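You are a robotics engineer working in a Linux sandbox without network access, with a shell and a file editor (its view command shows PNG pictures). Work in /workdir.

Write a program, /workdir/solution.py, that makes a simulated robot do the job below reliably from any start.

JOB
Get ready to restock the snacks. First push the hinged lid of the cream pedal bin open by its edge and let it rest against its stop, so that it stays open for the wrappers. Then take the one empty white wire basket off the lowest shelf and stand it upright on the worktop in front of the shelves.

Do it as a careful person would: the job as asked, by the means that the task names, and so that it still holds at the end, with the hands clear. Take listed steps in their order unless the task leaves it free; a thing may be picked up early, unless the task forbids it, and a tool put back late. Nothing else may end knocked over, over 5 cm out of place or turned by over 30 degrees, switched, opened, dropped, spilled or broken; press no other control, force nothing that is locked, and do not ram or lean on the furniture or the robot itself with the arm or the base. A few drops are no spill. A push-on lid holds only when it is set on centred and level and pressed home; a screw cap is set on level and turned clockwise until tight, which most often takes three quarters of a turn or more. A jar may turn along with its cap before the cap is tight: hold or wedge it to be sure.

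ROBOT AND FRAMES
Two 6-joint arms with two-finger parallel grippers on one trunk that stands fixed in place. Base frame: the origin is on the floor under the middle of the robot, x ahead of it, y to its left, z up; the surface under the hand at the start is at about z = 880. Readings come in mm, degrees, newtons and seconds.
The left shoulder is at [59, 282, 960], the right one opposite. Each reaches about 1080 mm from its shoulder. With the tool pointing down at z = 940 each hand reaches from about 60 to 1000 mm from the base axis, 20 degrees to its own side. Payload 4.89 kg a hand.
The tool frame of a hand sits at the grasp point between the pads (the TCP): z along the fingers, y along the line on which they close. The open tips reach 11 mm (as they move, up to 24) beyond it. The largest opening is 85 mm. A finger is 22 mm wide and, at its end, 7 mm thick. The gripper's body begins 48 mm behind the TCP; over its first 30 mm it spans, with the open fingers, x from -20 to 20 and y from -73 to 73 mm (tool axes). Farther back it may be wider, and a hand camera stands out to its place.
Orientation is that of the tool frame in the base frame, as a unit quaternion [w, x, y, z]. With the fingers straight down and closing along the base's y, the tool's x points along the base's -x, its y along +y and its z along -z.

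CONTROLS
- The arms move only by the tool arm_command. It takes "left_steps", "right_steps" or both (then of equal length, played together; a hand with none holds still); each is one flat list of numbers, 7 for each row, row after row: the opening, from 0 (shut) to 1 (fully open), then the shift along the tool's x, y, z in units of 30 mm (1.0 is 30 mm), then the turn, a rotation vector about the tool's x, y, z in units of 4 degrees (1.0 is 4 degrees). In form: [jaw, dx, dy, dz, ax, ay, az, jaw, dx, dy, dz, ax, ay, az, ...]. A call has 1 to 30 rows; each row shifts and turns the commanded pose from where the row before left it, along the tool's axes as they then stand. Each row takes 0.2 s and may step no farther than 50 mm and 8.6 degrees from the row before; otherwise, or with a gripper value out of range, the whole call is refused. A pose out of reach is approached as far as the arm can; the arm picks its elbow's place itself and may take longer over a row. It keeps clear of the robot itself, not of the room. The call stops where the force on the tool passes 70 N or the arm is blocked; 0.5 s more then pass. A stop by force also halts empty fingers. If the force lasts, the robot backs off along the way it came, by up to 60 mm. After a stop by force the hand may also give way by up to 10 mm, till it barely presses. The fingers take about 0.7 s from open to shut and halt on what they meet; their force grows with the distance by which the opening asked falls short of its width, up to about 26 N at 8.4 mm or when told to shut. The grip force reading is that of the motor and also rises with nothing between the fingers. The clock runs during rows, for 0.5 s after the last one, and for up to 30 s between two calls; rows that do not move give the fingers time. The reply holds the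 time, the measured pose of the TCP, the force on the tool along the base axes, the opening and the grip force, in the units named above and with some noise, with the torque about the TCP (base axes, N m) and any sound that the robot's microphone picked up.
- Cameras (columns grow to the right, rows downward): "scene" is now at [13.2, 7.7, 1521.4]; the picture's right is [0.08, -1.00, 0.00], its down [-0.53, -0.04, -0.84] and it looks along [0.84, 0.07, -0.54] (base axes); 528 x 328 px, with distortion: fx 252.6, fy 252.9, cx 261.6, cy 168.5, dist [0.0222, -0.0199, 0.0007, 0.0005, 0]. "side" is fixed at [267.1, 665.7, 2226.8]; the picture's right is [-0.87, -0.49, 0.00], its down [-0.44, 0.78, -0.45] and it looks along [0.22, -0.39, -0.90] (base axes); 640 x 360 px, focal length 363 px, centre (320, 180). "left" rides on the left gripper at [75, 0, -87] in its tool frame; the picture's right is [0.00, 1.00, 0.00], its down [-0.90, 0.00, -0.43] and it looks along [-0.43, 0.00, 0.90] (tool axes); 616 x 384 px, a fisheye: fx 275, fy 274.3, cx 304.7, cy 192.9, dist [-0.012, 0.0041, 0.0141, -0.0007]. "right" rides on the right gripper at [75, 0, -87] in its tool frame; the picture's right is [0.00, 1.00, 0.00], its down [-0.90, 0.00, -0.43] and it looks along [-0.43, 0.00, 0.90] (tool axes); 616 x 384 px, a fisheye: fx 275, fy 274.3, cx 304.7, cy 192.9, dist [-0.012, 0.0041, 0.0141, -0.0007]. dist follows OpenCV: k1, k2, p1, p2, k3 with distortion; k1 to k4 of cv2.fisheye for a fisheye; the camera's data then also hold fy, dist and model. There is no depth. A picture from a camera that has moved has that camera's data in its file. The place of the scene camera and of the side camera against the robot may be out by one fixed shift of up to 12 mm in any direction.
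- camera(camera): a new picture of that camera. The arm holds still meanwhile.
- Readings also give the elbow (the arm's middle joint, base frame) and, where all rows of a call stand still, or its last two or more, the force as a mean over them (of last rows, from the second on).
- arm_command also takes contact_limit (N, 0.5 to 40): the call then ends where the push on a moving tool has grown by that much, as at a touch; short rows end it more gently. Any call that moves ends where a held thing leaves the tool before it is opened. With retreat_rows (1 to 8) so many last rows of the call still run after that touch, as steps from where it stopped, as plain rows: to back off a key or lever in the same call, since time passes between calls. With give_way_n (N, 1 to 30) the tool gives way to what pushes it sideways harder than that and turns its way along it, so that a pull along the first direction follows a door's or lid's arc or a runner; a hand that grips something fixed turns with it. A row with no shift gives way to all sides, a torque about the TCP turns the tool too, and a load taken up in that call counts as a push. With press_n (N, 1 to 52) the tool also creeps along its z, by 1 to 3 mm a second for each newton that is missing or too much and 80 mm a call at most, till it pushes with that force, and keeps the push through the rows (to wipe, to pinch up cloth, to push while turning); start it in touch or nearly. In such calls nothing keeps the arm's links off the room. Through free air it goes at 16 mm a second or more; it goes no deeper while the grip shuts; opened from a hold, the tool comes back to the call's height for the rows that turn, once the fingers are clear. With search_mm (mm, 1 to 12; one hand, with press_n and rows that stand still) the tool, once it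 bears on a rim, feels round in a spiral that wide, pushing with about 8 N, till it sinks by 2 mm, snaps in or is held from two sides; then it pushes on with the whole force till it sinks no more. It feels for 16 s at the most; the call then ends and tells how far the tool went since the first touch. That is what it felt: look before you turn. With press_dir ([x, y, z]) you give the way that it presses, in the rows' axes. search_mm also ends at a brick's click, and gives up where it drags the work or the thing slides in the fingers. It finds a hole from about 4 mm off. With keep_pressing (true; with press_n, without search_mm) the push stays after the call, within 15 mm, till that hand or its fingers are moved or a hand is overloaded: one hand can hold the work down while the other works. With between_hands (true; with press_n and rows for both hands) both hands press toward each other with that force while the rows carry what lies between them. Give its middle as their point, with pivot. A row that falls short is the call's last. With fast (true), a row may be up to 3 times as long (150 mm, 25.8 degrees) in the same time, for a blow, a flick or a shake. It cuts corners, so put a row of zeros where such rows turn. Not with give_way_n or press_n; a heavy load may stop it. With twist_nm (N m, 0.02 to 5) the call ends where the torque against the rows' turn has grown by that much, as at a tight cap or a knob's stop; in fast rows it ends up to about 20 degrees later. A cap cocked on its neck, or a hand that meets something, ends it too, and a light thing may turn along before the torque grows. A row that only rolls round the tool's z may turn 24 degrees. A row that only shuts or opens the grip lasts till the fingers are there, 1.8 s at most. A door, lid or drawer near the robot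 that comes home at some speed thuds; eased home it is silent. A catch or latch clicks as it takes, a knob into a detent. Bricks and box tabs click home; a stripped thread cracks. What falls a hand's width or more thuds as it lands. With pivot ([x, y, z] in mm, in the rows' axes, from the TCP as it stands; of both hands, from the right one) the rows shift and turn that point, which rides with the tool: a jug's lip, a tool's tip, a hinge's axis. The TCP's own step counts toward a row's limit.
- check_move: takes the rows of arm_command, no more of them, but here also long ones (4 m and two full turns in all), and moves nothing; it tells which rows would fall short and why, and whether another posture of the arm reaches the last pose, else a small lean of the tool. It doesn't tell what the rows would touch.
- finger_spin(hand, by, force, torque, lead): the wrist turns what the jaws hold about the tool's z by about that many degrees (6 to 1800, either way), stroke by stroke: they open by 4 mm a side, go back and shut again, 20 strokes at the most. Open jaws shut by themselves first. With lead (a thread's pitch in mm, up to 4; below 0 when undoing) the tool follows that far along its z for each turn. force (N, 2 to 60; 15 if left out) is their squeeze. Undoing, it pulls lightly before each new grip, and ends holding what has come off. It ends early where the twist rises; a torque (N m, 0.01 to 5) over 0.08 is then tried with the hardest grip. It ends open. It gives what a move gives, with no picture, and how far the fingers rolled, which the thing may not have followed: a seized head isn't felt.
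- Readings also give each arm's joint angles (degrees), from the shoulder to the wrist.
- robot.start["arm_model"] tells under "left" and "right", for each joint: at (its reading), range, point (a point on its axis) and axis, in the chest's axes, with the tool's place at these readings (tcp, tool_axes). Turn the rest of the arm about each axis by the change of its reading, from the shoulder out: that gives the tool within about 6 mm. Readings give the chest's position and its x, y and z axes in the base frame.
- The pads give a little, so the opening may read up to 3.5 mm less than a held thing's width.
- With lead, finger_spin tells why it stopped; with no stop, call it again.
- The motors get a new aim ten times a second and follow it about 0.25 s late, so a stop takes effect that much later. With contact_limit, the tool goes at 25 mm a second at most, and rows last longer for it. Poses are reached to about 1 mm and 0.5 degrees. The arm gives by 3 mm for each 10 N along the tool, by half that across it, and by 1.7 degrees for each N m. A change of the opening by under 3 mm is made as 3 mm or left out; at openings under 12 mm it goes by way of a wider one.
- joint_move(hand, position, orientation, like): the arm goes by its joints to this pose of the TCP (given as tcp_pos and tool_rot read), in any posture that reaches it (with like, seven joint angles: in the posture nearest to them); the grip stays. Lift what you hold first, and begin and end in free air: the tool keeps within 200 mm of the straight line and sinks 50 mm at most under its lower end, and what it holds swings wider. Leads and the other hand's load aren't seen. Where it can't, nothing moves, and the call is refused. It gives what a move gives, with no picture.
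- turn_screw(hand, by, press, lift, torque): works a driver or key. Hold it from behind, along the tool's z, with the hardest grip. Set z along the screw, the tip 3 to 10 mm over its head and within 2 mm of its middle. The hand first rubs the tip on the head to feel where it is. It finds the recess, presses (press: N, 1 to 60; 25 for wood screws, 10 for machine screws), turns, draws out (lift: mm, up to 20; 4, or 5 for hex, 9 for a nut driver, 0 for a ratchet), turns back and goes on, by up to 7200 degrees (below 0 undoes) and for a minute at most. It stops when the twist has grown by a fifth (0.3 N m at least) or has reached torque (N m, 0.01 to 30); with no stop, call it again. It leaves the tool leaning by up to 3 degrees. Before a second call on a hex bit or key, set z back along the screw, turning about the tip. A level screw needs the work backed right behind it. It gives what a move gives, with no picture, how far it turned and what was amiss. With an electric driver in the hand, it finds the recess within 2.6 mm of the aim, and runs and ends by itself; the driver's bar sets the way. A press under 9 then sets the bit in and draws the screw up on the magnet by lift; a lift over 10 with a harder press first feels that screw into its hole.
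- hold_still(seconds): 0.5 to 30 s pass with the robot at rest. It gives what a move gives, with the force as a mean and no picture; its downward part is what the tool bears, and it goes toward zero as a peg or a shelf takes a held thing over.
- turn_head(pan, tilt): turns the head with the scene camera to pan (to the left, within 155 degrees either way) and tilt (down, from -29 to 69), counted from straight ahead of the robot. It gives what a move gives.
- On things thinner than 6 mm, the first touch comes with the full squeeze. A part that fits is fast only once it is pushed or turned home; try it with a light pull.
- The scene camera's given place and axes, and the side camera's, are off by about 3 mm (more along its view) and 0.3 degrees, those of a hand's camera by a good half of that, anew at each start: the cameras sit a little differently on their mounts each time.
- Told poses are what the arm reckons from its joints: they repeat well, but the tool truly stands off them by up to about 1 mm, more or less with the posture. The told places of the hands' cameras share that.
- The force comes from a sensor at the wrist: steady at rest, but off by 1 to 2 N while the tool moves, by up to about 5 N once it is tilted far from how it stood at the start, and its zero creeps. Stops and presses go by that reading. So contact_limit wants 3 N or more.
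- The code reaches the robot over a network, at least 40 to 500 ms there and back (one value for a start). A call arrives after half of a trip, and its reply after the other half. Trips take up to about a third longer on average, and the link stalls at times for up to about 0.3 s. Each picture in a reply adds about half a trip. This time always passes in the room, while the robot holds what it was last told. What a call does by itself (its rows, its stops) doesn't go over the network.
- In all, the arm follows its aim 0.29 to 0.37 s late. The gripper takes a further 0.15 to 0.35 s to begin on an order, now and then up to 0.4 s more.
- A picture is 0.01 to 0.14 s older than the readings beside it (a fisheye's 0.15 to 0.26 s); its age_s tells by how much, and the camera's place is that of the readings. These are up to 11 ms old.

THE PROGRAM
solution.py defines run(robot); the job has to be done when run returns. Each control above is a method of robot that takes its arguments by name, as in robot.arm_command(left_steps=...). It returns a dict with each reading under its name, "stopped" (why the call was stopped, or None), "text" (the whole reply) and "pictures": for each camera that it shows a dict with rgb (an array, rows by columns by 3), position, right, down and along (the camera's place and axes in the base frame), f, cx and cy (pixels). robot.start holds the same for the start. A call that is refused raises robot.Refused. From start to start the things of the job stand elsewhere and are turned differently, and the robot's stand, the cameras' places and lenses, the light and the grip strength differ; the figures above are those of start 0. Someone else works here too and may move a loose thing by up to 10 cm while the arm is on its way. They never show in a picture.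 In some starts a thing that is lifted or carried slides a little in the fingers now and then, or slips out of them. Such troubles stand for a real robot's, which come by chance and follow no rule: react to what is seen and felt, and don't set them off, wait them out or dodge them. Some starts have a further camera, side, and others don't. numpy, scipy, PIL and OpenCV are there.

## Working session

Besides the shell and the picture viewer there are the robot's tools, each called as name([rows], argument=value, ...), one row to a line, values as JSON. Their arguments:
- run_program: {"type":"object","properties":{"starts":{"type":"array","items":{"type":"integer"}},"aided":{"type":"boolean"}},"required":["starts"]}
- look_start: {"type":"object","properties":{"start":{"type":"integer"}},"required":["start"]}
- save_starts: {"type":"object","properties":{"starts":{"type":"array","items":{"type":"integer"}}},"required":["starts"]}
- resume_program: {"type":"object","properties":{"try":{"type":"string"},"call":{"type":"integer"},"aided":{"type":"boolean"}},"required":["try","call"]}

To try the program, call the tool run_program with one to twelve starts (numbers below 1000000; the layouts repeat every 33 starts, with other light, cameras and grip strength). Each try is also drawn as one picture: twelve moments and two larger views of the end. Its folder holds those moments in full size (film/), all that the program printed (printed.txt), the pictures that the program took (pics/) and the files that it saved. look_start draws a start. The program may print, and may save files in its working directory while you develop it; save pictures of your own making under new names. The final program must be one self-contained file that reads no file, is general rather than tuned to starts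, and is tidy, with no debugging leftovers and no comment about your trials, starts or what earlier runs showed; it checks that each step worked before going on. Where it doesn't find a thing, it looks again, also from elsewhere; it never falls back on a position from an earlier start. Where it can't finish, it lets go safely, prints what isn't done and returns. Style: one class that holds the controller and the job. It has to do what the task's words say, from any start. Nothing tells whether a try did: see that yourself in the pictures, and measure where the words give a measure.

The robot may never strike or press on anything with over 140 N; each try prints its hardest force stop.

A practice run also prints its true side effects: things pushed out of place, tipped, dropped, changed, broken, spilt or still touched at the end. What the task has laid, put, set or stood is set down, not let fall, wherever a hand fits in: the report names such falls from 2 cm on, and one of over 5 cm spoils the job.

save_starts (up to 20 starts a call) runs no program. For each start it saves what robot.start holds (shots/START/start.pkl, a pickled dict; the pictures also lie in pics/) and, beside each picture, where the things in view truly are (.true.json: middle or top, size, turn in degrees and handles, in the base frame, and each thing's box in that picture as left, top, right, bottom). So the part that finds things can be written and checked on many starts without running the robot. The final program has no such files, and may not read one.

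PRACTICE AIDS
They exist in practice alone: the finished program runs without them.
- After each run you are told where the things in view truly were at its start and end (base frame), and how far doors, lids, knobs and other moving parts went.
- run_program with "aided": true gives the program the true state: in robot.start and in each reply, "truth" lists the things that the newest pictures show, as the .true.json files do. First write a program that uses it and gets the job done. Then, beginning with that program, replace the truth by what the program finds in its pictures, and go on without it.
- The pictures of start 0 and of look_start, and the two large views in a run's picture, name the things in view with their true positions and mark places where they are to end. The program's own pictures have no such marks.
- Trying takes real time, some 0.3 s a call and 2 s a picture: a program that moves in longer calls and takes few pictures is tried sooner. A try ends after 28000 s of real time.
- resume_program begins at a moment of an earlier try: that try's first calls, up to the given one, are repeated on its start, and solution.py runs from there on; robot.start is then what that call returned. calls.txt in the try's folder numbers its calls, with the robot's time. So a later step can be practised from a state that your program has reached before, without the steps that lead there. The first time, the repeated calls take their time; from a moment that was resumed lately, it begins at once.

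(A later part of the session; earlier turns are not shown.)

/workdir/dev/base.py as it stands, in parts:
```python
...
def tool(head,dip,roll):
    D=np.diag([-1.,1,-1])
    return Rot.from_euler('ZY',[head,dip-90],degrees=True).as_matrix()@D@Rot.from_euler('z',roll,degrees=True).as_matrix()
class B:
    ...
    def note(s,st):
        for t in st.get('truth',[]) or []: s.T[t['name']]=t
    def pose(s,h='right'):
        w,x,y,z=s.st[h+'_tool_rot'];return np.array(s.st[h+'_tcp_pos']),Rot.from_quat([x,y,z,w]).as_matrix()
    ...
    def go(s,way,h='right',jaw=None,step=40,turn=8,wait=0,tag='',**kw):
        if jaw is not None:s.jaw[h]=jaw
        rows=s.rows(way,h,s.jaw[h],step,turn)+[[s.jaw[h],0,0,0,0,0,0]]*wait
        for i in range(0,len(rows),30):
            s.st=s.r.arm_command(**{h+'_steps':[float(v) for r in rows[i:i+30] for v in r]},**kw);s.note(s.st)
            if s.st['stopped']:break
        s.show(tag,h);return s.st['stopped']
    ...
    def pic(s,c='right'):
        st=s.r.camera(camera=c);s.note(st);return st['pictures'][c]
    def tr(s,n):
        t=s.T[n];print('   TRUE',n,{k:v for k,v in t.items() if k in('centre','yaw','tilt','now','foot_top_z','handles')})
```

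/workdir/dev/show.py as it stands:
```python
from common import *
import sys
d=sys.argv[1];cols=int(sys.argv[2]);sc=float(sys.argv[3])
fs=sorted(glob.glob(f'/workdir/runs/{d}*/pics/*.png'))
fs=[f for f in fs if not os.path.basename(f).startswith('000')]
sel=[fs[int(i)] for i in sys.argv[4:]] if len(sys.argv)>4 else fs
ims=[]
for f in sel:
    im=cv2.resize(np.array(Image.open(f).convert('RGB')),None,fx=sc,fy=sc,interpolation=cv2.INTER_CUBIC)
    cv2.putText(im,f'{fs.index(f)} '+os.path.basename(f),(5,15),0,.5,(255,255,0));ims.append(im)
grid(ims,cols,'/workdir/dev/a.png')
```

```bash
cd /workdir/dev; cut -c1-200 ../runs/005_start0/printed.txt | head -48; cat ../runs/005_start0/calls.txt | tr '\n' ';' | sed 's/arm_command/A/g;s/camera/C/g'; python3 show.py 005 4 .75 0 1 2 3 4 5 6 7 8 9 10 11 12 13 14 15
```

```text
 left t 2.7 p [320.1, 469.1, 1260.1] F [0.2, -0.4, -0.1] M [0.05, 0.01, 0.0] open 85.1 0.1 q [-41.4, -31.3, 0.0, 94.1, 62.8, 89.8, -41.4] None []
 right t 6.2 p [559.7, -80.1, 1199.8] F [2.3, -4.6, -0.5] M [0.08, -0.07, 0.67] open 0.0 21.3 q [1.3, 11.4, 0.0, 123.3, 224.5, 36.6, -0.3] None []
 right t 7.7 p [599.1, 21.1, 1195.4] F [1.2, -4.2, -0.2] M [0.04, -0.06, 0.47] open 0.0 21.4 q [14.4, 21.5, 0.0, 110.1, 221.4, 49.1, -0.1] None []
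under right t 9.6 p [646.8, 67.0, 1200.0] F [1.7, -3.9, -1.1] M [0.14, -0.14, 0.51] open 0.0 20.8 q [18.3, 28.4, 0.0, 98.4, 217.1, 53.3, 0.5] None []
8 right t 12.7 p [645.4, 69.9, 1254.0] F [2.1, -3.6, -2.2] M [0.12, -0.12, 0.61] open 0.0 20.6 q [18.6, 24.3, 0.0, 95.2, 209.3, 53.7, -0.2] None []
   TRUE pedal bin lid {'centre': [660.0, 222.0, 1260.0], 'handles': [[660.0, 86.0, 1265.0]], 'now': 7.5}
30 right t 15.7 p [628.5, 127.6, 1332.3] F [3.2, -5.0, -1.5] M [0.15, -0.13, 0.69] open 0.0 21.1 q [25.2, 22.7, 0.0, 85.1, 198.0, 60.3, -0.3] None []
   TRUE pedal bin lid {'centre': [657.0, 263.0, 1299.0], 'handles': [[653.0, 137.0, 1349.0]], 'now': 26.9}
60 right t 19.2 p [578.2, 222.5, 1395.8] F [2.4, -3.9, -1.1] M [0.11, -0.1, 0.59] open 0.0 20.8 q [36.2, 25.0, 0.0, 72.2, 187.3, 71.0, 0.1] None []
   TRUE pedal bin lid {'centre': [657.0, 309.0, 1340.0], 'handles': [[653.0, 220.0, 1443.0]], 'now': 54.2}
80 right t 22.0 p [555.0, 294.8, 1392.6] F [2.5, -4.7, -0.4] M [0.05, -0.06, 0.7] open 0.0 21.4 q [43.0, 31.5, 0.0, 62.8, 184.4, 77.8, 0.1] None []
   TRUE pedal bin lid {'centre': [659.0, 346.0, 1353.0], 'handles': [[656.0, 292.0, 1479.0]], 'now': 71.9}
85 right t 24.3 p [550.7, 310.6, 1387.2] F [2.4, -4.8, -0.5] M [0.1, -0.08, 0.64] open 0.0 20.6 q [44.6, 33.3, 0.0, 60.9, 184.2, 79.9, 0.1] None []
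   TRUE pedal bin lid {'centre': [659.0, 355.0, 1355.0], 'handles': [[657.0, 311.0, 1484.0]], 'now': 76.2}
89 right t 26.4 p [551.1, 322.3, 1386.5] F [3.2, -4.8, -0.5] M [0.08, -0.1, 0.77] open 0.0 20.7 q [45.1, 34.8, 0.0, 58.5, 183.3, 79.9, 0.1] None []
   TRUE pedal bin lid {'centre': [660.0, 363.0, 1356.0], 'handles': [[658.0, 328.0, 1487.0]], 'now': 79.9}
93 right t 28.5 p [551.4, 334.9, 1387.2] F [2.4, -4.0, -0.5] M [0.1, -0.1, 0.6] open 0.0 21.1 q [45.9, 36.6, 0.0, 55.5, 182.1, 80.7, 0.1] None []
   TRUE pedal bin lid {'centre': [660.0, 373.0, 1356.0], 'handles': [[659.0, 347.0, 1490.0]], 'now': 84.1}
 right t 31.1 p [539.6, 20.0, 1401.6] F [2.1, -3.7, 0.0] M [-0.01, -0.03, 0.55] open 0.0 21.3 q [16.6, 1.7, 0.0, 100.5, 191.9, 51.5, -0.3] None []
   TRUE pedal bin lid {'centre': [660.0, 373.0, 1356.0], 'handles': [[659.0, 347.0, 1490.0]], 'now': 84.1}
 right t 34.5 p [659.2, -111.5, 1200.8] F [-0.3, -2.0, -0.2] M [0.16, -0.05, 0.27] open 34.1 0.1 q [22.7, 8.2, 0.0, 103.2, 169.1, 109.5, -78.2] None []
   TRUE fruit snack basket {'centre': [1008.0, -113.0, 995.0], 'yaw': -93.0, 'tilt': 0, 'foot_top_z': [920.0, 1070.0], 'handles': [[916.0, -108.0, 1068.0], [1100.0, -118.0, 1068.0]]}
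 right t 37.6 p [851.1, -108.4, 1092.4] F [1.4, -1.4, 0.1] M [0.08, 0.07, 0.18] open 34.1 0.0 q [17.1, 38.6, 0.0, 84.1, 192.1, 106.4, -83.9] None []
   TRUE fruit snack basket {'centre': [1008.0, -113.0, 995.0], 'yaw': -93.0, 'tilt': 0, 'foot_top_z': [920.0, 1070.0], 'handles': [[916.0, -108.0, 1068.0], [1100.0, -118.0, 1068.0]]}
 right t 39.8 p [878.2, -108.1, 1082.3] F [0.2, -2.2, -0.3] M [0.12, -0.04, 0.31] open 34.1 0.1 q [16.2, 41.9, 0.0, 79.5, 190.4, 105.1, -84.3] None []
   TRUE fruit snack basket {'centre': [1008.0, -113.0, 995.0], 'yaw': -93.0, 'tilt': 0, 'foot_top_z': [920.0, 1070.0], 'handles': [[916.0, -108.0, 1068.0], [1100.0, -118.0, 1068.0]]}
in right t 41.8 p [919.0, -107.8, 1066.9] F [0.5, -2.7, -0.6] M [0.15, -0.06, 0.37] open 34.1 0.0 q [15.3, 47.6, 0.0, 71.5, 188.7, 104.3, -84.6] None []
   TRUE fruit snack basket {'centre': [1008.0, -113.0, 995.0], 'yaw': -93.0, 'tilt': 0, 'foot_top_z': [920.0, 1070.0], 'handles': [[916.0, -108.0, 1068.0], [1100.0, -118.0, 1068.0]]}
shut right t 44.5 p [919.0, -108.0, 1066.8] F [0.7, -3.0, -0.3] M [0.42, -0.06, 0.39] open 4.4 23.1 q [15.3, 47.7, 0.0, 71.6, 188.9, 104.3, -84.4] None []
   TRUE fruit snack basket {'centre': [1008.0, -113.0, 995.0], 'yaw': -93.0, 'tilt': 0, 'foot_top_z': [920.0, 1070.0], 'handles': [[916.0, -109.0, 1068.0], [1100.0, -117.0, 1068.0]]}
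up right t 46.6 p [919.1, -108.3, 1077.4] F [0.8, -1.8, -2.7] M [0.27, -0.14, 0.22] open 4.4 22.8 q [15.3, 46.8, 0.0, 71.0, 187.0, 104.5, -84.8] None []
   TRUE fruit snack basket {'centre': [1004.0, -113.0, 1001.0], 'yaw': -92.0, 'tilt': 3, 'foot_top_z': [920.0, 1082.0], 'handles': [[916.0, -109.0, 1078.0], [1100.0, -116.0, 1069.0]]}
up right t 48.7 p [918.7, -107.8, 1092.1] F [1.0, -3.0, -3.5] M [0.24, -0.14, 0.27] open 4.4 22.0 q [15.3, 45.8, 0.0, 70.6, 185.5, 104.2, -84.9] None []
   TRUE fruit snack basket {'centre': [996.0, -111.0, 1008.0], 'yaw': -92.0, 'tilt': 8, 'foot_top_z': [919.0, 1097.0], 'handles': [[915.0, -108.0, 1093.0], [1098.0, -114.0, 1067.0]]}
up right t 50.8 p [918.5, -107.8, 1107.2] F [0.7, -2.7, -3.0] M [0.22, -0.12, 0.26] open 4.4 23.5 q [15.3, 45.0, 0.0, 70.0, 184.7, 104.2, -84.8] None []
   TRUE fruit snack basket {'centre': [987.0, -111.0, 1015.0], 'yaw': -91.0, 'tilt': 14, 'foot_top_z': [918.0, 1111.0], 'handles': [[915.0, -108.0, 1108.0], [1095.0, -113.0, 1063.0]]}
up right t 53.3 p [919.2, -108.4, 1076.1] F [0.9, -2.3, -1.5] M [0.12, 0.07, 0.22] open 4.0 23.2 q [15.4, 47.0, 0.0, 71.1, 187.3, 104.7, -84.7] None []
out right t 56.9 p [779.9, -107.6, 1078.1] F [0.4, -2.5, -1.8] M [0.15, 0.04, 0.22] open 4.0 23.0 q [19.2, 32.8, 0.0, 96.8, 198.5, 108.2, -83.3] None []
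   TRUE fruit snack basket {'centre': [865.0, -108.0, 1001.0], 'yaw': -90.0, 'tilt': 4, 'foot_top_z': [920.0, 1082.0], 'handles': [[777.0, -108.0, 1079.0], [961.0, -109.0, 1067.0]]}
out right t 60.6 p [679.7, -108.9, 1078.0] F [1.2, -2.2, -1.4] M [0.05, 0.05, 0.37] open 4.4 22.7 q [22.9, 23.9, 0.0, 111.9, 204.3, 111.4, -81.6] None []
   TRUE fruit snack basket {'centre': [740.0, -109.0, 980.0], 'yaw': -90.0, 'tilt': 19, 'foot_top_z': [878.0, 1082.0], 'handles': [[677.0, -109.0, 1079.0], [852.0, -108.0, 1019.0]]}
out right t 63.4 p [640.6, -108.1, 1098.1] F [1.1, -2.2, -3.3] M [0.1, -0.08, 0.33] open 4.4 22.8 q [24.9, 18.5, 0.0, 116.1, 202.7, 113.2, -80.7] None []
   TRUE fruit snack basket {'centre': [682.0, -108.0, 990.0], 'yaw': -90.0, 'tilt': 30, 'foot_top_z': [877.0, 1102.0], 'handles': [[638.0, -109.0, 1099.0], [798.0, -107.0, 1007.0]]}
down right t 67.1 p [639.9, -108.1, 1029.2] F [0.9, -2.3, -1.8] M [0.24, 0.0, 0.33] open 4.0 23.1 q [24.8, 26.5, 0.0, 118.8, 213.6, 112.8, -81.3] None []
   TRUE fruit snack basket {'centre': [728.0, -109.0, 956.0], 'yaw': -90.0, 'tilt': 1, 'foot_top_z': [880.0, 1033.0], 'handles': [[636.0, -109.0, 1030.0], [821.0, -108.0, 1028.0]]}
 right t 69.6 p [639.9, -108.1, 1029.2] F [1.4, -2.8, 0.1] M [0.17, 0.06, 0.38] open 34.1 0.0 q [24.8, 26.5, 0.0, 118.8, 213.6, 112.8, -81.3] None []
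 right t 70.7 p [565.1, -108.1, 1056.3] F [1.3, -2.2, -0.6] M [0.15, -0.04, 0.28] open 34.1 0.1 q [29.7, 17.7, 0.0, 126.7, 211.9, 117.8, -79.1] None []
   TRUE fruit snack basket {'centre': [728.0, -109.0, 955.0], 'yaw': -90.0, 'tilt': 0, 'foot_top_z': [880.0, 1030.0], 'handles': [[635.0, -109.0, 1028.0], [820.0, -108.0, 1028.0]]}
1 2.7 s A;2 6.2 s A;3 6.3 s C;4 7.7 s A;5 7.8 s C;6 9.6 s A;7 9.7 s C;8 12.7 s A;9 12.8 s C;10 12.9 s C;11 15.7 s A;12 15.8 s C;13 15.9 s C;14 19.2 s A;15 19.2 s C;16 19.4 s C;17 22.0 s A;18 22.1 s C;19 24.3 s A;20 24.4 s C;21 26.4 s A;22 26.5 s C;23 28.5 s A;24 28.6 s C;25 28.7 s C;26 31.1 s A;27 31.2 s C;28 31.4 s C;29 34.5 s A;30 34.6 s C;31 37.6 s A;32 37.7 s C;33 39.8 s A;34 39.8 s C;35 41.8 s A;36 41.9 s C;37 44.5 s A;38 44.6 s C;39 46.6 s A;40 46.7 s C;41 48.7 s A;42 48.8 s C;43 50.8 s A;44 50.9 s C;45 53.3 s A;46 56.9 s A;47 57.0 s C;48 60.6 s A;49 60.7 s C;50 60.8 s C;51 63.4 s A;52 63.5 s C;53 63.7 s C;54 67.1 s A;55 67.2 s C;56 69.6 s A;57 70.7 s A;58 70.8 s C;
```

View /workdir/dev/a.png

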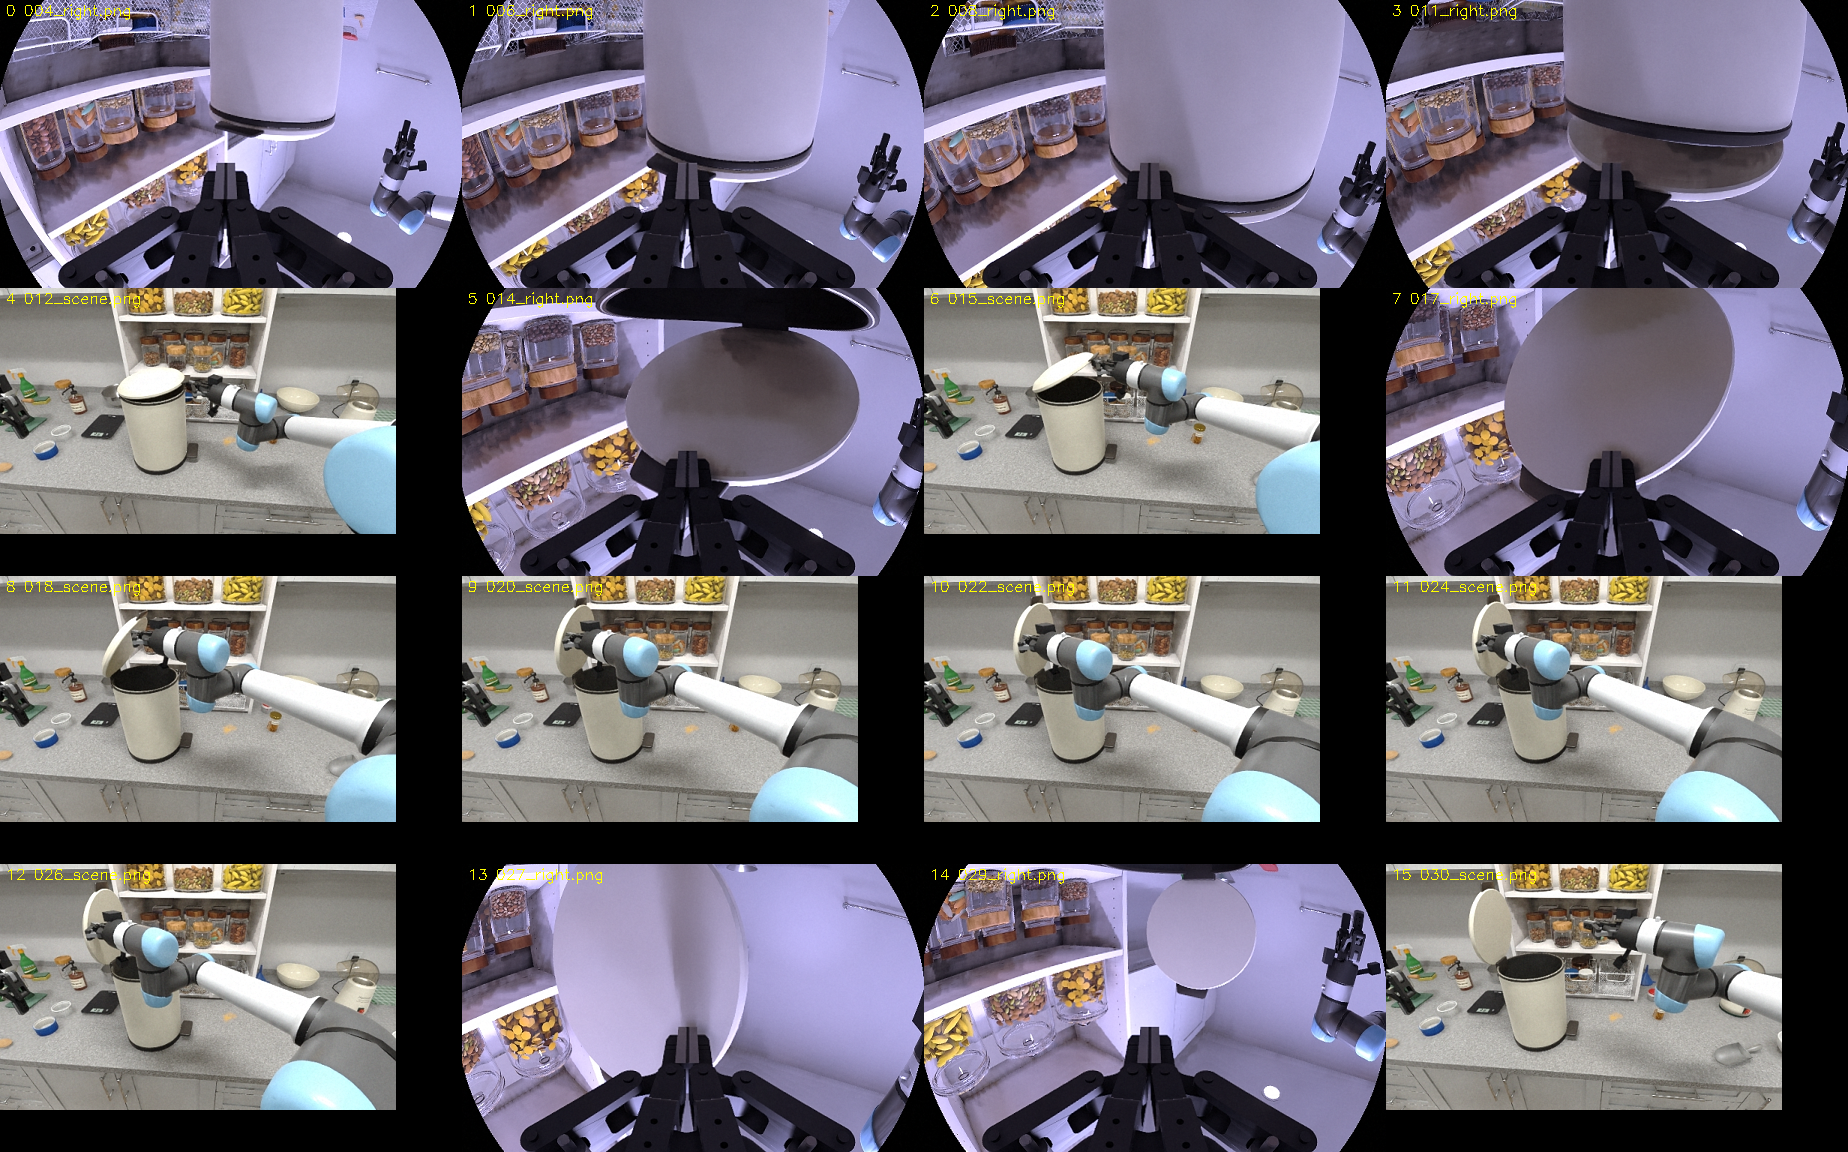

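```bash
cd /workdir; cat dev/base.py - > solution.py <<'E'
def run(robot):
    b=B(robot)
    c=np.array(b.T['pedal bin']['centre']);c[2]=0
    b.go([((330,300,1240),None),((320,470,1260),None)],'left')
    R=tool(55,0,0);L='pedal bin lid'
    def at(th,r=261,u=-10):
        t=np.radians(th);e=c+(u,125-r*np.cos(t),1229+r*np.sin(t))
        return e-R@[-11,7,24],R
    def see():
        b.pic('scene');b.tr(L);b.tr('pedal bin')
    b.go([(c+(-60,-200,1195),R)],jaw=0)
    b.go([at(-4)],step=15,wait=3,tag='under')
    cur=0
    for th,back in ((20,8),(60,8),(72,8),(80,6),(86,6),(90,6),(93,6)):
        b.go([at(t) for t in np.arange(cur,th+.1,2)],step=15,wait=3,tag=str(th));see()
        b.go([at(th-back)],step=40,wait=3,tag='back');see();cur=th-back
    b.go([(c+(-120,-200,1400),R)]);see()
    N='fruit snack basket'
    def handle():
        b.pic();b.tr(N);return np.array(min(b.T[N]['handles']))
    R=tool(0,20,90)
    b.go([(c+(0,-330,1200),R)],jaw=.4)
    h=handle();b.go([(h-70*R[:,2],R)],wait=5)
    h=handle();b.go([(h-40*R[:,2],R)],wait=5)
    h=handle();b.go([(h,R)],step=15,wait=3,tag='in');handle()
    b.go([],jaw=0,wait=6,tag='shut');handle()
    E=c[0]+268;y=h[1]
    b.go([(h+(0,0,4),R),((E-150,y,1072),R)],step=15,wait=3,tag='out');handle()
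    def rim(foot,t,press=0):
        t=np.radians(t);return (foot-146*np.sin(t),y,882+146*np.cos(t)-press),R
    b.go([rim(E-148,15)],step=6,wait=3,tag='down');handle();print(b.st['text'][-200:])
    b.go([rim(E-148,20,1),rim(E-148,24,1)],step=6,wait=3,tag='tip');handle()
    b.go([rim(E-260,24,1)],step=10,wait=3,tag='drag');handle()
    for t in (18,12,8,4,0):
        b.go([rim(E-260,t,1)],step=5,wait=3,tag='lower');handle()
    b.go([],jaw=.4,wait=5)
    b.go([(b.pose()[0]-80*R[:,2],R)]);handle()
E
```

```text
(no output)
```

run_program(starts=[1], aided=true)

```text
start 1: the program ran to its end; ended at 93 s after 64 calls; force stops 0; side effects: none; picture: runs/006_start1/film.png
truly, at the start (base frame, mm): pedal bin lid middle [560.0, 119.0, 1243.0], turned to -0.0 degrees (shut 0.0, open 94.0); fruit snack basket middle [902.0, -213.0, 993.0], turned -93.0 degrees; worktop in front of the shelves top [585.0, 0.0, 880.0], turned -90.0 degrees; jar lid middle [700.0, -430.0, 972.0], turned -80.0 degrees; pedal bin middle [560.0, 120.0, 1052.0], turned 0.0 degrees; popping corn jar middle [700.0, -430.0, 927.0], turned -80.0 degrees; pedal middle [560.0, -30.0, 919.0], turned to -0.0 degrees (shut 0.0, open 6.0); chopped peanut jar middle [878.0, -53.0, 1236.0], turned -90.0 degrees; wooden jar lid middle [878.0, -53.0, 1286.0], turned -90.0 degrees; almond jar middle [955.0, -239.0, 1259.0], turned -90.0 degrees
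truly, at the end (base frame, mm): pedal bin lid middle [560.0, 268.0, 1354.0], turned to 94.0 degrees (shut 0.0, open 94.0); fruit snack basket middle [660.0, -209.0, 955.0], turned -91.0 degrees; worktop in front of the shelves top [585.0, 0.0, 880.0], turned -90.0 degrees; pedal middle [560.0, -30.0, 919.0], turned to -0.0 degrees (shut 0.0, open 6.0); jar lid middle [700.0, -430.0, 972.0], turned -80.0 degrees; popping corn jar middle [700.0, -430.0, 927.0], turned -80.0 degrees; pedal bin middle [560.0, 120.0, 1052.0], turned 0.0 degrees; jar lid middle [854.0, -43.0, 1041.0], turned -85.0 degrees; almond butter jar middle [856.0, -43.0, 986.0], turned -85.0 degrees; top right pantry counter drawer middle [702.0, -443.0, 749.0], slid to 0.0 (shut 0.0, open 705.0); jar lid middle [853.0, 38.0, 1040.0], turned -88.0 degrees; peanut butter jar middle [855.0, 38.0, 986.0], turned -88.0 degrees; chopped peanut jar middle [878.0, -53.0, 1236.0], turned -90.0 degrees
truly, parts that move: pedal bin lid turns from 0 (shut) to 94 (open) degrees: -0 at the start, -0 to 94 on the way, 94 at the end; pedal turns from 0 (shut) to 6 (open) degrees: -0 at the start, -0 to -0 on the way, -0 at the end; dial turns from 0 (shut) to 355 (open) degrees: 0 at the start, 0 to 0 on the way, 0 at the end; top right pantry counter drawer slides from 0 (shut) to 705 (open) mm: 0 at the start, 0 to 0 on the way, 0 at the end
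 1086.0]]}
drag right t 77.2 p [509.4, -210.1, 1013.2] F [6.0, -0.8, 2.7] M [0.41, 0.38, 0.03] open 4.4 40.4 q [17.2, 14.4, 0.0, 145.9, 229.4, 105.8, 96.2] None []
   TRUE fruit snack basket {'centre': [624.0, -215.0, 986.0], 'yaw': -93.0, 'tilt': 25, 'foot_top_z': [877.0, 1095.0], 'handles': [[509.0, -210.0, 1012.0], [676.0, -217.0, 1092.0]]}
lower right t 79.5 p [522.3, -208.7, 1019.4] F [4.3, -2.9, 4.2] M [0.3, 0.48, 0.06] open 4.4 40.3 q [17.0, 14.0, 0.0, 143.8, 226.8, 106.1, 95.7] None []
   TRUE fruit snack basket {'centre': [634.0, -213.0, 982.0], 'yaw': -92.0, 'tilt': 20, 'foot_top_z': [878.0, 1087.0], 'handles': [[522.0, -208.0, 1019.0], [696.0, -214.0, 1082.0]]}
lower right t 81.9 p [538.3, -208.9, 1023.8] F [5.2, -2.3, 5.0] M [0.32, 0.44, -0.04] open 4.4 40.7 q [16.1, 14.3, 0.0, 141.8, 225.2, 105.2, 95.5] None []
   TRUE fruit snack basket {'centre': [645.0, -212.0, 975.0], 'yaw': -92.0, 'tilt': 14, 'foot_top_z': [878.0, 1071.0], 'handles': [[538.0, -209.0, 1023.0], [717.0, -214.0, 1067.0]]}
lower right t 83.9 p [547.9, -208.5, 1026.3] F [5.6, -1.8, 6.2] M [0.34, 0.48, 0.18] open 4.4 40.4 q [15.5, 14.8, 0.0, 140.6, 224.9, 104.4, 95.3] None []
   TRUE fruit snack basket {'centre': [650.0, -210.0, 968.0], 'yaw': -91.0, 'tilt': 9, 'foot_top_z': [879.0, 1056.0], 'handles': [[547.0, -208.0, 1026.0], [730.0, -211.0, 1053.0]]}
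lower right t 85.9 p [557.0, -209.0, 1027.8] F [4.8, -0.1, 7.3] M [0.28, 0.36, 0.09] open 4.4 40.5 q [15.0, 15.3, 0.0, 139.4, 224.3, 104.0, 95.1] None []
   TRUE fruit snack basket {'centre': [655.0, -210.0, 962.0], 'yaw': -91.0, 'tilt': 5, 'foot_top_z': [879.0, 1045.0], 'handles': [[557.0, -208.0, 1027.0], [741.0, -211.0, 1043.0]]}
lower right t 88.1 p [568.4, -208.8, 1028.6] F [5.6, -2.4, 11.6] M [0.27, 0.41, 0.07] open 4.4 40.9 q [14.6, 15.8, 0.0, 137.8, 223.0, 103.7, 95.0] None []
   TRUE fruit snack basket {'centre': [661.0, -210.0, 956.0], 'yaw': -91.0, 'tilt': 1, 'foot_top_z': [880.0, 1032.0], 'handles': [[568.0, -208.0, 1028.0], [753.0, -211.0, 1030.0]]}
 right t 91.5 p [568.4, -208.6, 1028.7] F [3.7, -0.5, 1.8] M [0.02, 0.38, 0.1] open 34.0 0.0 q [14.6, 15.6, 0.0, 137.8, 222.6, 103.7, 95.0] None []
 right t 92.7 p [493.3, -209.6, 1051.9] F [4.1, -1.8, 2.0] M [0.1, 0.44, 0.28] open 34.0 0.1 q [18.5, 4.8, 0.0, 146.1, 219.9, 107.3, 96.4] None []
   TRUE fruit snack basket {'centre': [660.0, -209.0, 955.0], 'yaw': -91.0, 'tilt': 0, 'foot_top_z': [880.0, 1030.0], 'handles': [[568.0, -208.0, 1028.0], [753.0, -210.0, 1028.0]]}
```

```bash
cd /workdir; sed -e 's/ q \[.*\] None \[\]//; s/fruit snack //; s/.foot_top_z.//' runs/006*/printed.txt | cut -c1-170 | head -52
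```

```text
 left t 2.2 p [319.8, 469.6, 1260.2] F [-0.4, -0.7, -0.2] M [0.11, -0.06, 0.01] open 85.2 0.0
 right t 5.6 p [499.3, -80.3, 1194.8] F [5.0, -1.1, 3.1] M [-0.34, 0.2, 0.77] open 0.0 35.5
under right t 7.8 p [542.3, -38.4, 1200.2] F [4.9, -1.3, 1.9] M [-0.19, 0.1, 0.75] open 0.0 35.3
20 right t 11.6 p [541.4, -24.3, 1307.2] F [5.8, -1.8, 1.0] M [-0.19, 0.1, 0.83] open 0.0 35.2
   TRUE pedal bin lid {'centre': [560.0, 131.0, 1284.0], 'handles': [[560.0, -2.0, 1317.0]], 'now': 19.3}
   TRUE pedal bin {'centre': [560.0, 120.0, 1052.0], 'yaw': 0.0, 'tilt': 0, : [880.0, 1225.0]}
back right t 13.4 p [541.8, -34.5, 1272.2] F [6.0, -1.5, 1.5] M [-0.28, 0.19, 0.78] open 0.0 36.0
   TRUE pedal bin lid {'centre': [560.0, 124.0, 1268.0], 'handles': [[560.0, -12.0, 1282.0]], 'now': 11.3}
   TRUE pedal bin {'centre': [560.0, 120.0, 1052.0], 'yaw': 0.0, 'tilt': 0, : [880.0, 1225.0]}
60 right t 20.0 p [541.4, 90.4, 1445.1] F [5.7, -1.2, 2.7] M [-0.28, 0.16, 0.83] open 0.0 35.3
   TRUE pedal bin lid {'centre': [560.0, 193.0, 1345.0], 'handles': [[560.0, 113.0, 1455.0]], 'now': 59.3}
   TRUE pedal bin {'centre': [560.0, 120.0, 1052.0], 'yaw': 0.0, 'tilt': 0, : [880.0, 1225.0]}
back right t 21.8 p [541.9, 60.2, 1423.6] F [5.6, -1.6, 2.5] M [-0.24, 0.17, 0.82] open 0.0 35.6
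   TRUE pedal bin lid {'centre': [560.0, 177.0, 1336.0], 'handles': [[560.0, 82.0, 1434.0]], 'now': 51.2}
   TRUE pedal bin {'centre': [560.0, 120.0, 1052.0], 'yaw': 0.0, 'tilt': 0, : [880.0, 1225.0]}
72 right t 25.6 p [541.8, 141.4, 1466.3] F [6.4, -1.0, 2.1] M [-0.2, 0.12, 0.91] open 0.0 34.7
   TRUE pedal bin lid {'centre': [560.0, 218.0, 1353.0], 'handles': [[560.0, 163.0, 1478.0]], 'now': 71.4}
   TRUE pedal bin {'centre': [560.0, 120.0, 1052.0], 'yaw': 0.0, 'tilt': 0, : [880.0, 1225.0]}
back right t 27.4 p [541.4, 107.1, 1452.9] F [6.1, -0.8, 2.5] M [-0.29, 0.2, 0.83] open 0.0 35.2
   TRUE pedal bin lid {'centre': [560.0, 201.0, 1348.0], 'handles': [[560.0, 129.0, 1464.0]], 'now': 63.3}
   TRUE pedal bin {'centre': [560.0, 120.0, 1052.0], 'yaw': 0.0, 'tilt': 0, : [880.0, 1225.0]}
80 right t 30.8 p [542.7, 176.0, 1474.9] F [5.7, -1.3, 1.9] M [-0.18, 0.1, 0.83] open 0.0 35.7
   TRUE pedal bin lid {'centre': [560.0, 236.0, 1356.0], 'handles': [[560.0, 200.0, 1487.0]], 'now': 79.7}
   TRUE pedal bin {'centre': [560.0, 120.0, 1052.0], 'yaw': 0.0, 'tilt': 0, : [880.0, 1225.0]}
back right t 32.6 p [541.8, 149.5, 1469.3] F [5.0, -0.7, 2.0] M [-0.21, 0.13, 0.72] open 0.0 35.1
   TRUE pedal bin lid {'centre': [560.0, 236.0, 1356.0], 'handles': [[560.0, 200.0, 1487.0]], 'now': 79.7}
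   TRUE pedal bin {'centre': [560.0, 120.0, 1052.0], 'yaw': 0.0, 'tilt': 0, : [880.0, 1225.0]}
86 right t 35.6 p [542.2, 202.8, 1478.1] F [5.9, -0.8, 2.5] M [-0.24, 0.13, 0.83] open 0.0 35.4
   TRUE pedal bin lid {'centre': [560.0, 250.0, 1356.0], 'handles': [[560.0, 229.0, 1490.0]], 'now': 86.0}
   TRUE pedal bin {'centre': [560.0, 120.0, 1052.0], 'yaw': 0.0, 'tilt': 0, : [880.0, 1225.0]}
back right t 37.3 p [541.8, 176.0, 1474.9] F [5.8, -0.1, 2.6] M [-0.26, 0.17, 0.76] open 0.0 35.4
   TRUE pedal bin lid {'centre': [560.0, 250.0, 1356.0], 'handles': [[560.0, 229.0, 1490.0]], 'now': 86.0}
   TRUE pedal bin {'centre': [560.0, 120.0, 1052.0], 'yaw': 0.0, 'tilt': 0, : [880.0, 1225.0]}
90 right t 40.1 p [542.0, 221.3, 1478.7] F [5.7, -0.6, 2.2] M [-0.21, 0.11, 0.8] open 0.0 35.5
   TRUE pedal bin lid {'centre': [560.0, 260.0, 1355.0], 'handles': [[560.0, 248.0, 1491.0]], 'now': 90.3}
   TRUE pedal bin {'centre': [560.0, 120.0, 1052.0], 'yaw': 0.0, 'tilt': 0, : [880.0, 1225.0]}
back right t 41.9 p [542.2, 194.1, 1477.8] F [6.2, -0.6, 2.0] M [-0.2, 0.13, 0.84] open 0.0 35.5
   TRUE pedal bin lid {'centre': [560.0, 260.0, 1355.0], 'handles': [[560.0, 248.0, 1491.0]], 'now': 90.3}
   TRUE pedal bin {'centre': [560.0, 120.0, 1052.0], 'yaw': 0.0, 'tilt': 0, : [880.0, 1225.0]}
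93 right t 44.5 p [542.2, 230.5, 1478.8] F [5.9, -0.7, 2.1] M [-0.2, 0.12, 0.82] open 0.0 35.5
   TRUE pedal bin lid {'centre': [560.0, 268.0, 1354.0], 'handles': [[560.0, 265.0, 1490.0]], 'now': 94.0}
   TRUE pedal bin {'centre': [560.0, 120.0, 1052.0], 'yaw': 0.0, 'tilt': 0, : [880.0, 1225.0]}
back right t 46.3 p [542.0, 207.7, 1478.7] F [5.5, -0.2, 2.3] M [-0.22, 0.15, 0.74] open 0.0 35.9
   TRUE pedal bin lid {'centre': [560.0, 268.0, 1354.0], 'handles': [[560.0, 265.0, 1490.0]], 'now': 94.0}
   TRUE pedal bin {'centre': [560.0, 120.0, 1052.0], 'yaw': 0.0, 'tilt': 0, : [880.0, 1225.0]}
 right t 48.9 p [439.9, -80.3, 1399.3] F [6.1, -1.0, 2.2] M [-0.21, 0.14, 0.87] open 0.0 34.9
   TRUE pedal bin lid {'centre': [560.0, 268.0, 1354.0], 'handles': [[560.0, 265.0, 1490.0]], 'now': 94.0}
   TRUE pedal bin {'centre': [560.0, 120.0, 1052.0], 'yaw': 0.0, 'tilt': 0, : [880.0, 1225.0]}
 right t 52.7 p [561.5, -210.5, 1200.7] F [4.5, -2.1, 2.0] M [0.09, 0.46, 0.33] open 34.0 0.2
   TRUE basket {'centre': [902.0, -213.0, 993.0], 'yaw': -93.0, 'tilt': 2, : [914.0, 1071.0], 'handles': [[807.0, -209.0, 1063.0], [992.0, -218.0, 1068.0]]}
 right t 55.9 p [741.1, -208.8, 1087.5] F [3.5, -0.9, 1.9] M [0.03, 0.39, 0.15] open 34.0 0.1
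   TRUE basket {'centre': [902.0, -213.0, 993.0], 'yaw': -93.0, 'tilt': 2, : [914.0, 1071.0], 'handles': [[807.0, -209.0, 1063.0], [992.0, -218.0, 1068.0]]}
```

```bash
cd /workdir; cat dev/base.py - > solution.py <<'E'
import json
def run(robot):
    b=B(robot);LOG=[]
    def pic(tag,c='right'):
        st=robot.camera(camera=c);b.note(st)
        LOG.append(dict(tag=tag,cam=c,pos=list(map(float,st['pictures'][c]['position'])),T={k:b.T[k] for k in ('pedal bin','pedal bin lid','fruit snack basket','spread basket') if k in b.T},tcp=b.st['right_tcp_pos']))
        json.dump(LOG,open('log.json','w'))
    def brief(tag):
        B_=b.T['pedal bin'];K=b.T['fruit snack basket']
        print('  =',tag,'bin',B_['centre'][:2],B_['yaw'],B_['tilt'],'lid',b.T['pedal bin lid']['now'],'basket',K['centre'],K['yaw'],K['tilt'])
    b.show=lambda tag,h='right':tag and print(tag,b.st['time_s'],b.st[h+'_tcp_pos'],'F',b.st[h+'_wrist_force'],b.st[h+'_opening'],b.st['stopped'],[l for l in b.st['text'].split('\n') if 'sound' in l or 'hear' in l])
    p=b.pose('left')[0]
    b.go([((330,p[1]+10,1240),None),((320,470,1260),None)],'left')
    pic('scene0','scene');brief('start')
    c=np.array(b.T['pedal bin']['centre']);c[2]=0;c0=c.copy()
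    R=tool(55,0,0)
    b.go([(c+(-90,-290,1230),tool(55,15,0))]);pic('bin_far')
    b.go([(c+(-60,-210,1195),R)],wait=1);pic('bin_near');brief('near')
    c=np.array(b.T['pedal bin']['centre']);c[2]=0
    def at(th,r=261,u=-10):
        t=np.radians(th);e=c+(u,125-r*np.cos(t),1229+r*np.sin(t))
        return e-R@[-11,7,24],R
    b.go([],jaw=0,wait=3)
    b.go([at(-4)],step=15,wait=3,tag='under')
    b.go([at(t) for t in np.arange(0,61,4)],step=20,wait=3,tag='60');pic('lid60','scene');brief('60')
    far=np.hypot(c[0]-60,c[1]+545)>930
    def path(th):
        if not far:return at(th)
        return at(th,np.interp(th,[60,68,76,86],[261,225,195,160]),np.interp(th,[60,68,76,86],[-10,-35,-75,-100]))
    b.go([path(t) for t in np.arange(62,89,2)],step=12,wait=3,tag='88');pic('lid88','scene');brief('88')
    for th in (92,95,98):
        b.go([path(th)],step=3,wait=3,tag=str(th));pic('lidp','scene');brief(str(th))
    b.go([(b.pose()[0]-(0,60,0),R),(c+(-120,-200,1400),R)]);pic('lid_open');pic('lid_open','scene');brief('open')
    N='fruit snack basket';E=c0[0]+260
    def handle(tag):
        pic(tag);brief(tag);return np.array(min(b.T[N]['handles']))
    R=tool(0,18,90)
    b.go([(c0+(-20,-330,1230),tool(0,30,90))],jaw=1);h=handle('shelf_far')
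    b.go([(c0+(110,-330,1150),tool(0,25,90))],wait=1);h=handle('shelf_near')
    b.go([(h-70*R[:,2],R)],jaw=.4,wait=1);h=handle('pre')
    b.go([(h-45*R[:,2],R)],wait=1);h=handle('pre2')
    b.go([(h,R)],step=15,wait=3,tag='in');handle('in')
    b.go([],jaw=0,wait=6,tag='shut');handle('shut')
    y=h[1]
    b.go([(h+(0,0,3),R),((E-100,y,1071),R)],step=15,wait=3,tag='out');handle('out')
    def rim(foot,t,press=0):
        t=np.radians(t);return (foot-146*np.sin(t),y,882+146*np.cos(t)-press),R
    b.go([rim(E-115,20)],step=6,wait=3,tag='down');handle('down')
    b.go([rim(E-250,20,1)],step=10,wait=3,tag='drag');handle('drag')
    for t in (12,6,0):
        b.go([rim(E-250,t+3,1.3),rim(E-250,t,1.3)],step=4,wait=3,tag='lower');handle('lower')
    b.go([],jaw=.4,wait=5,tag='open')
    b.go([(b.pose()[0]-80*R[:,2],R)]);handle('end')
    b.go([(b.pose()[0]+(0,0,100),tool(0,35,90))],jaw=1);handle('end2');pic('end','scene')
E
```

```text
(no output)
```

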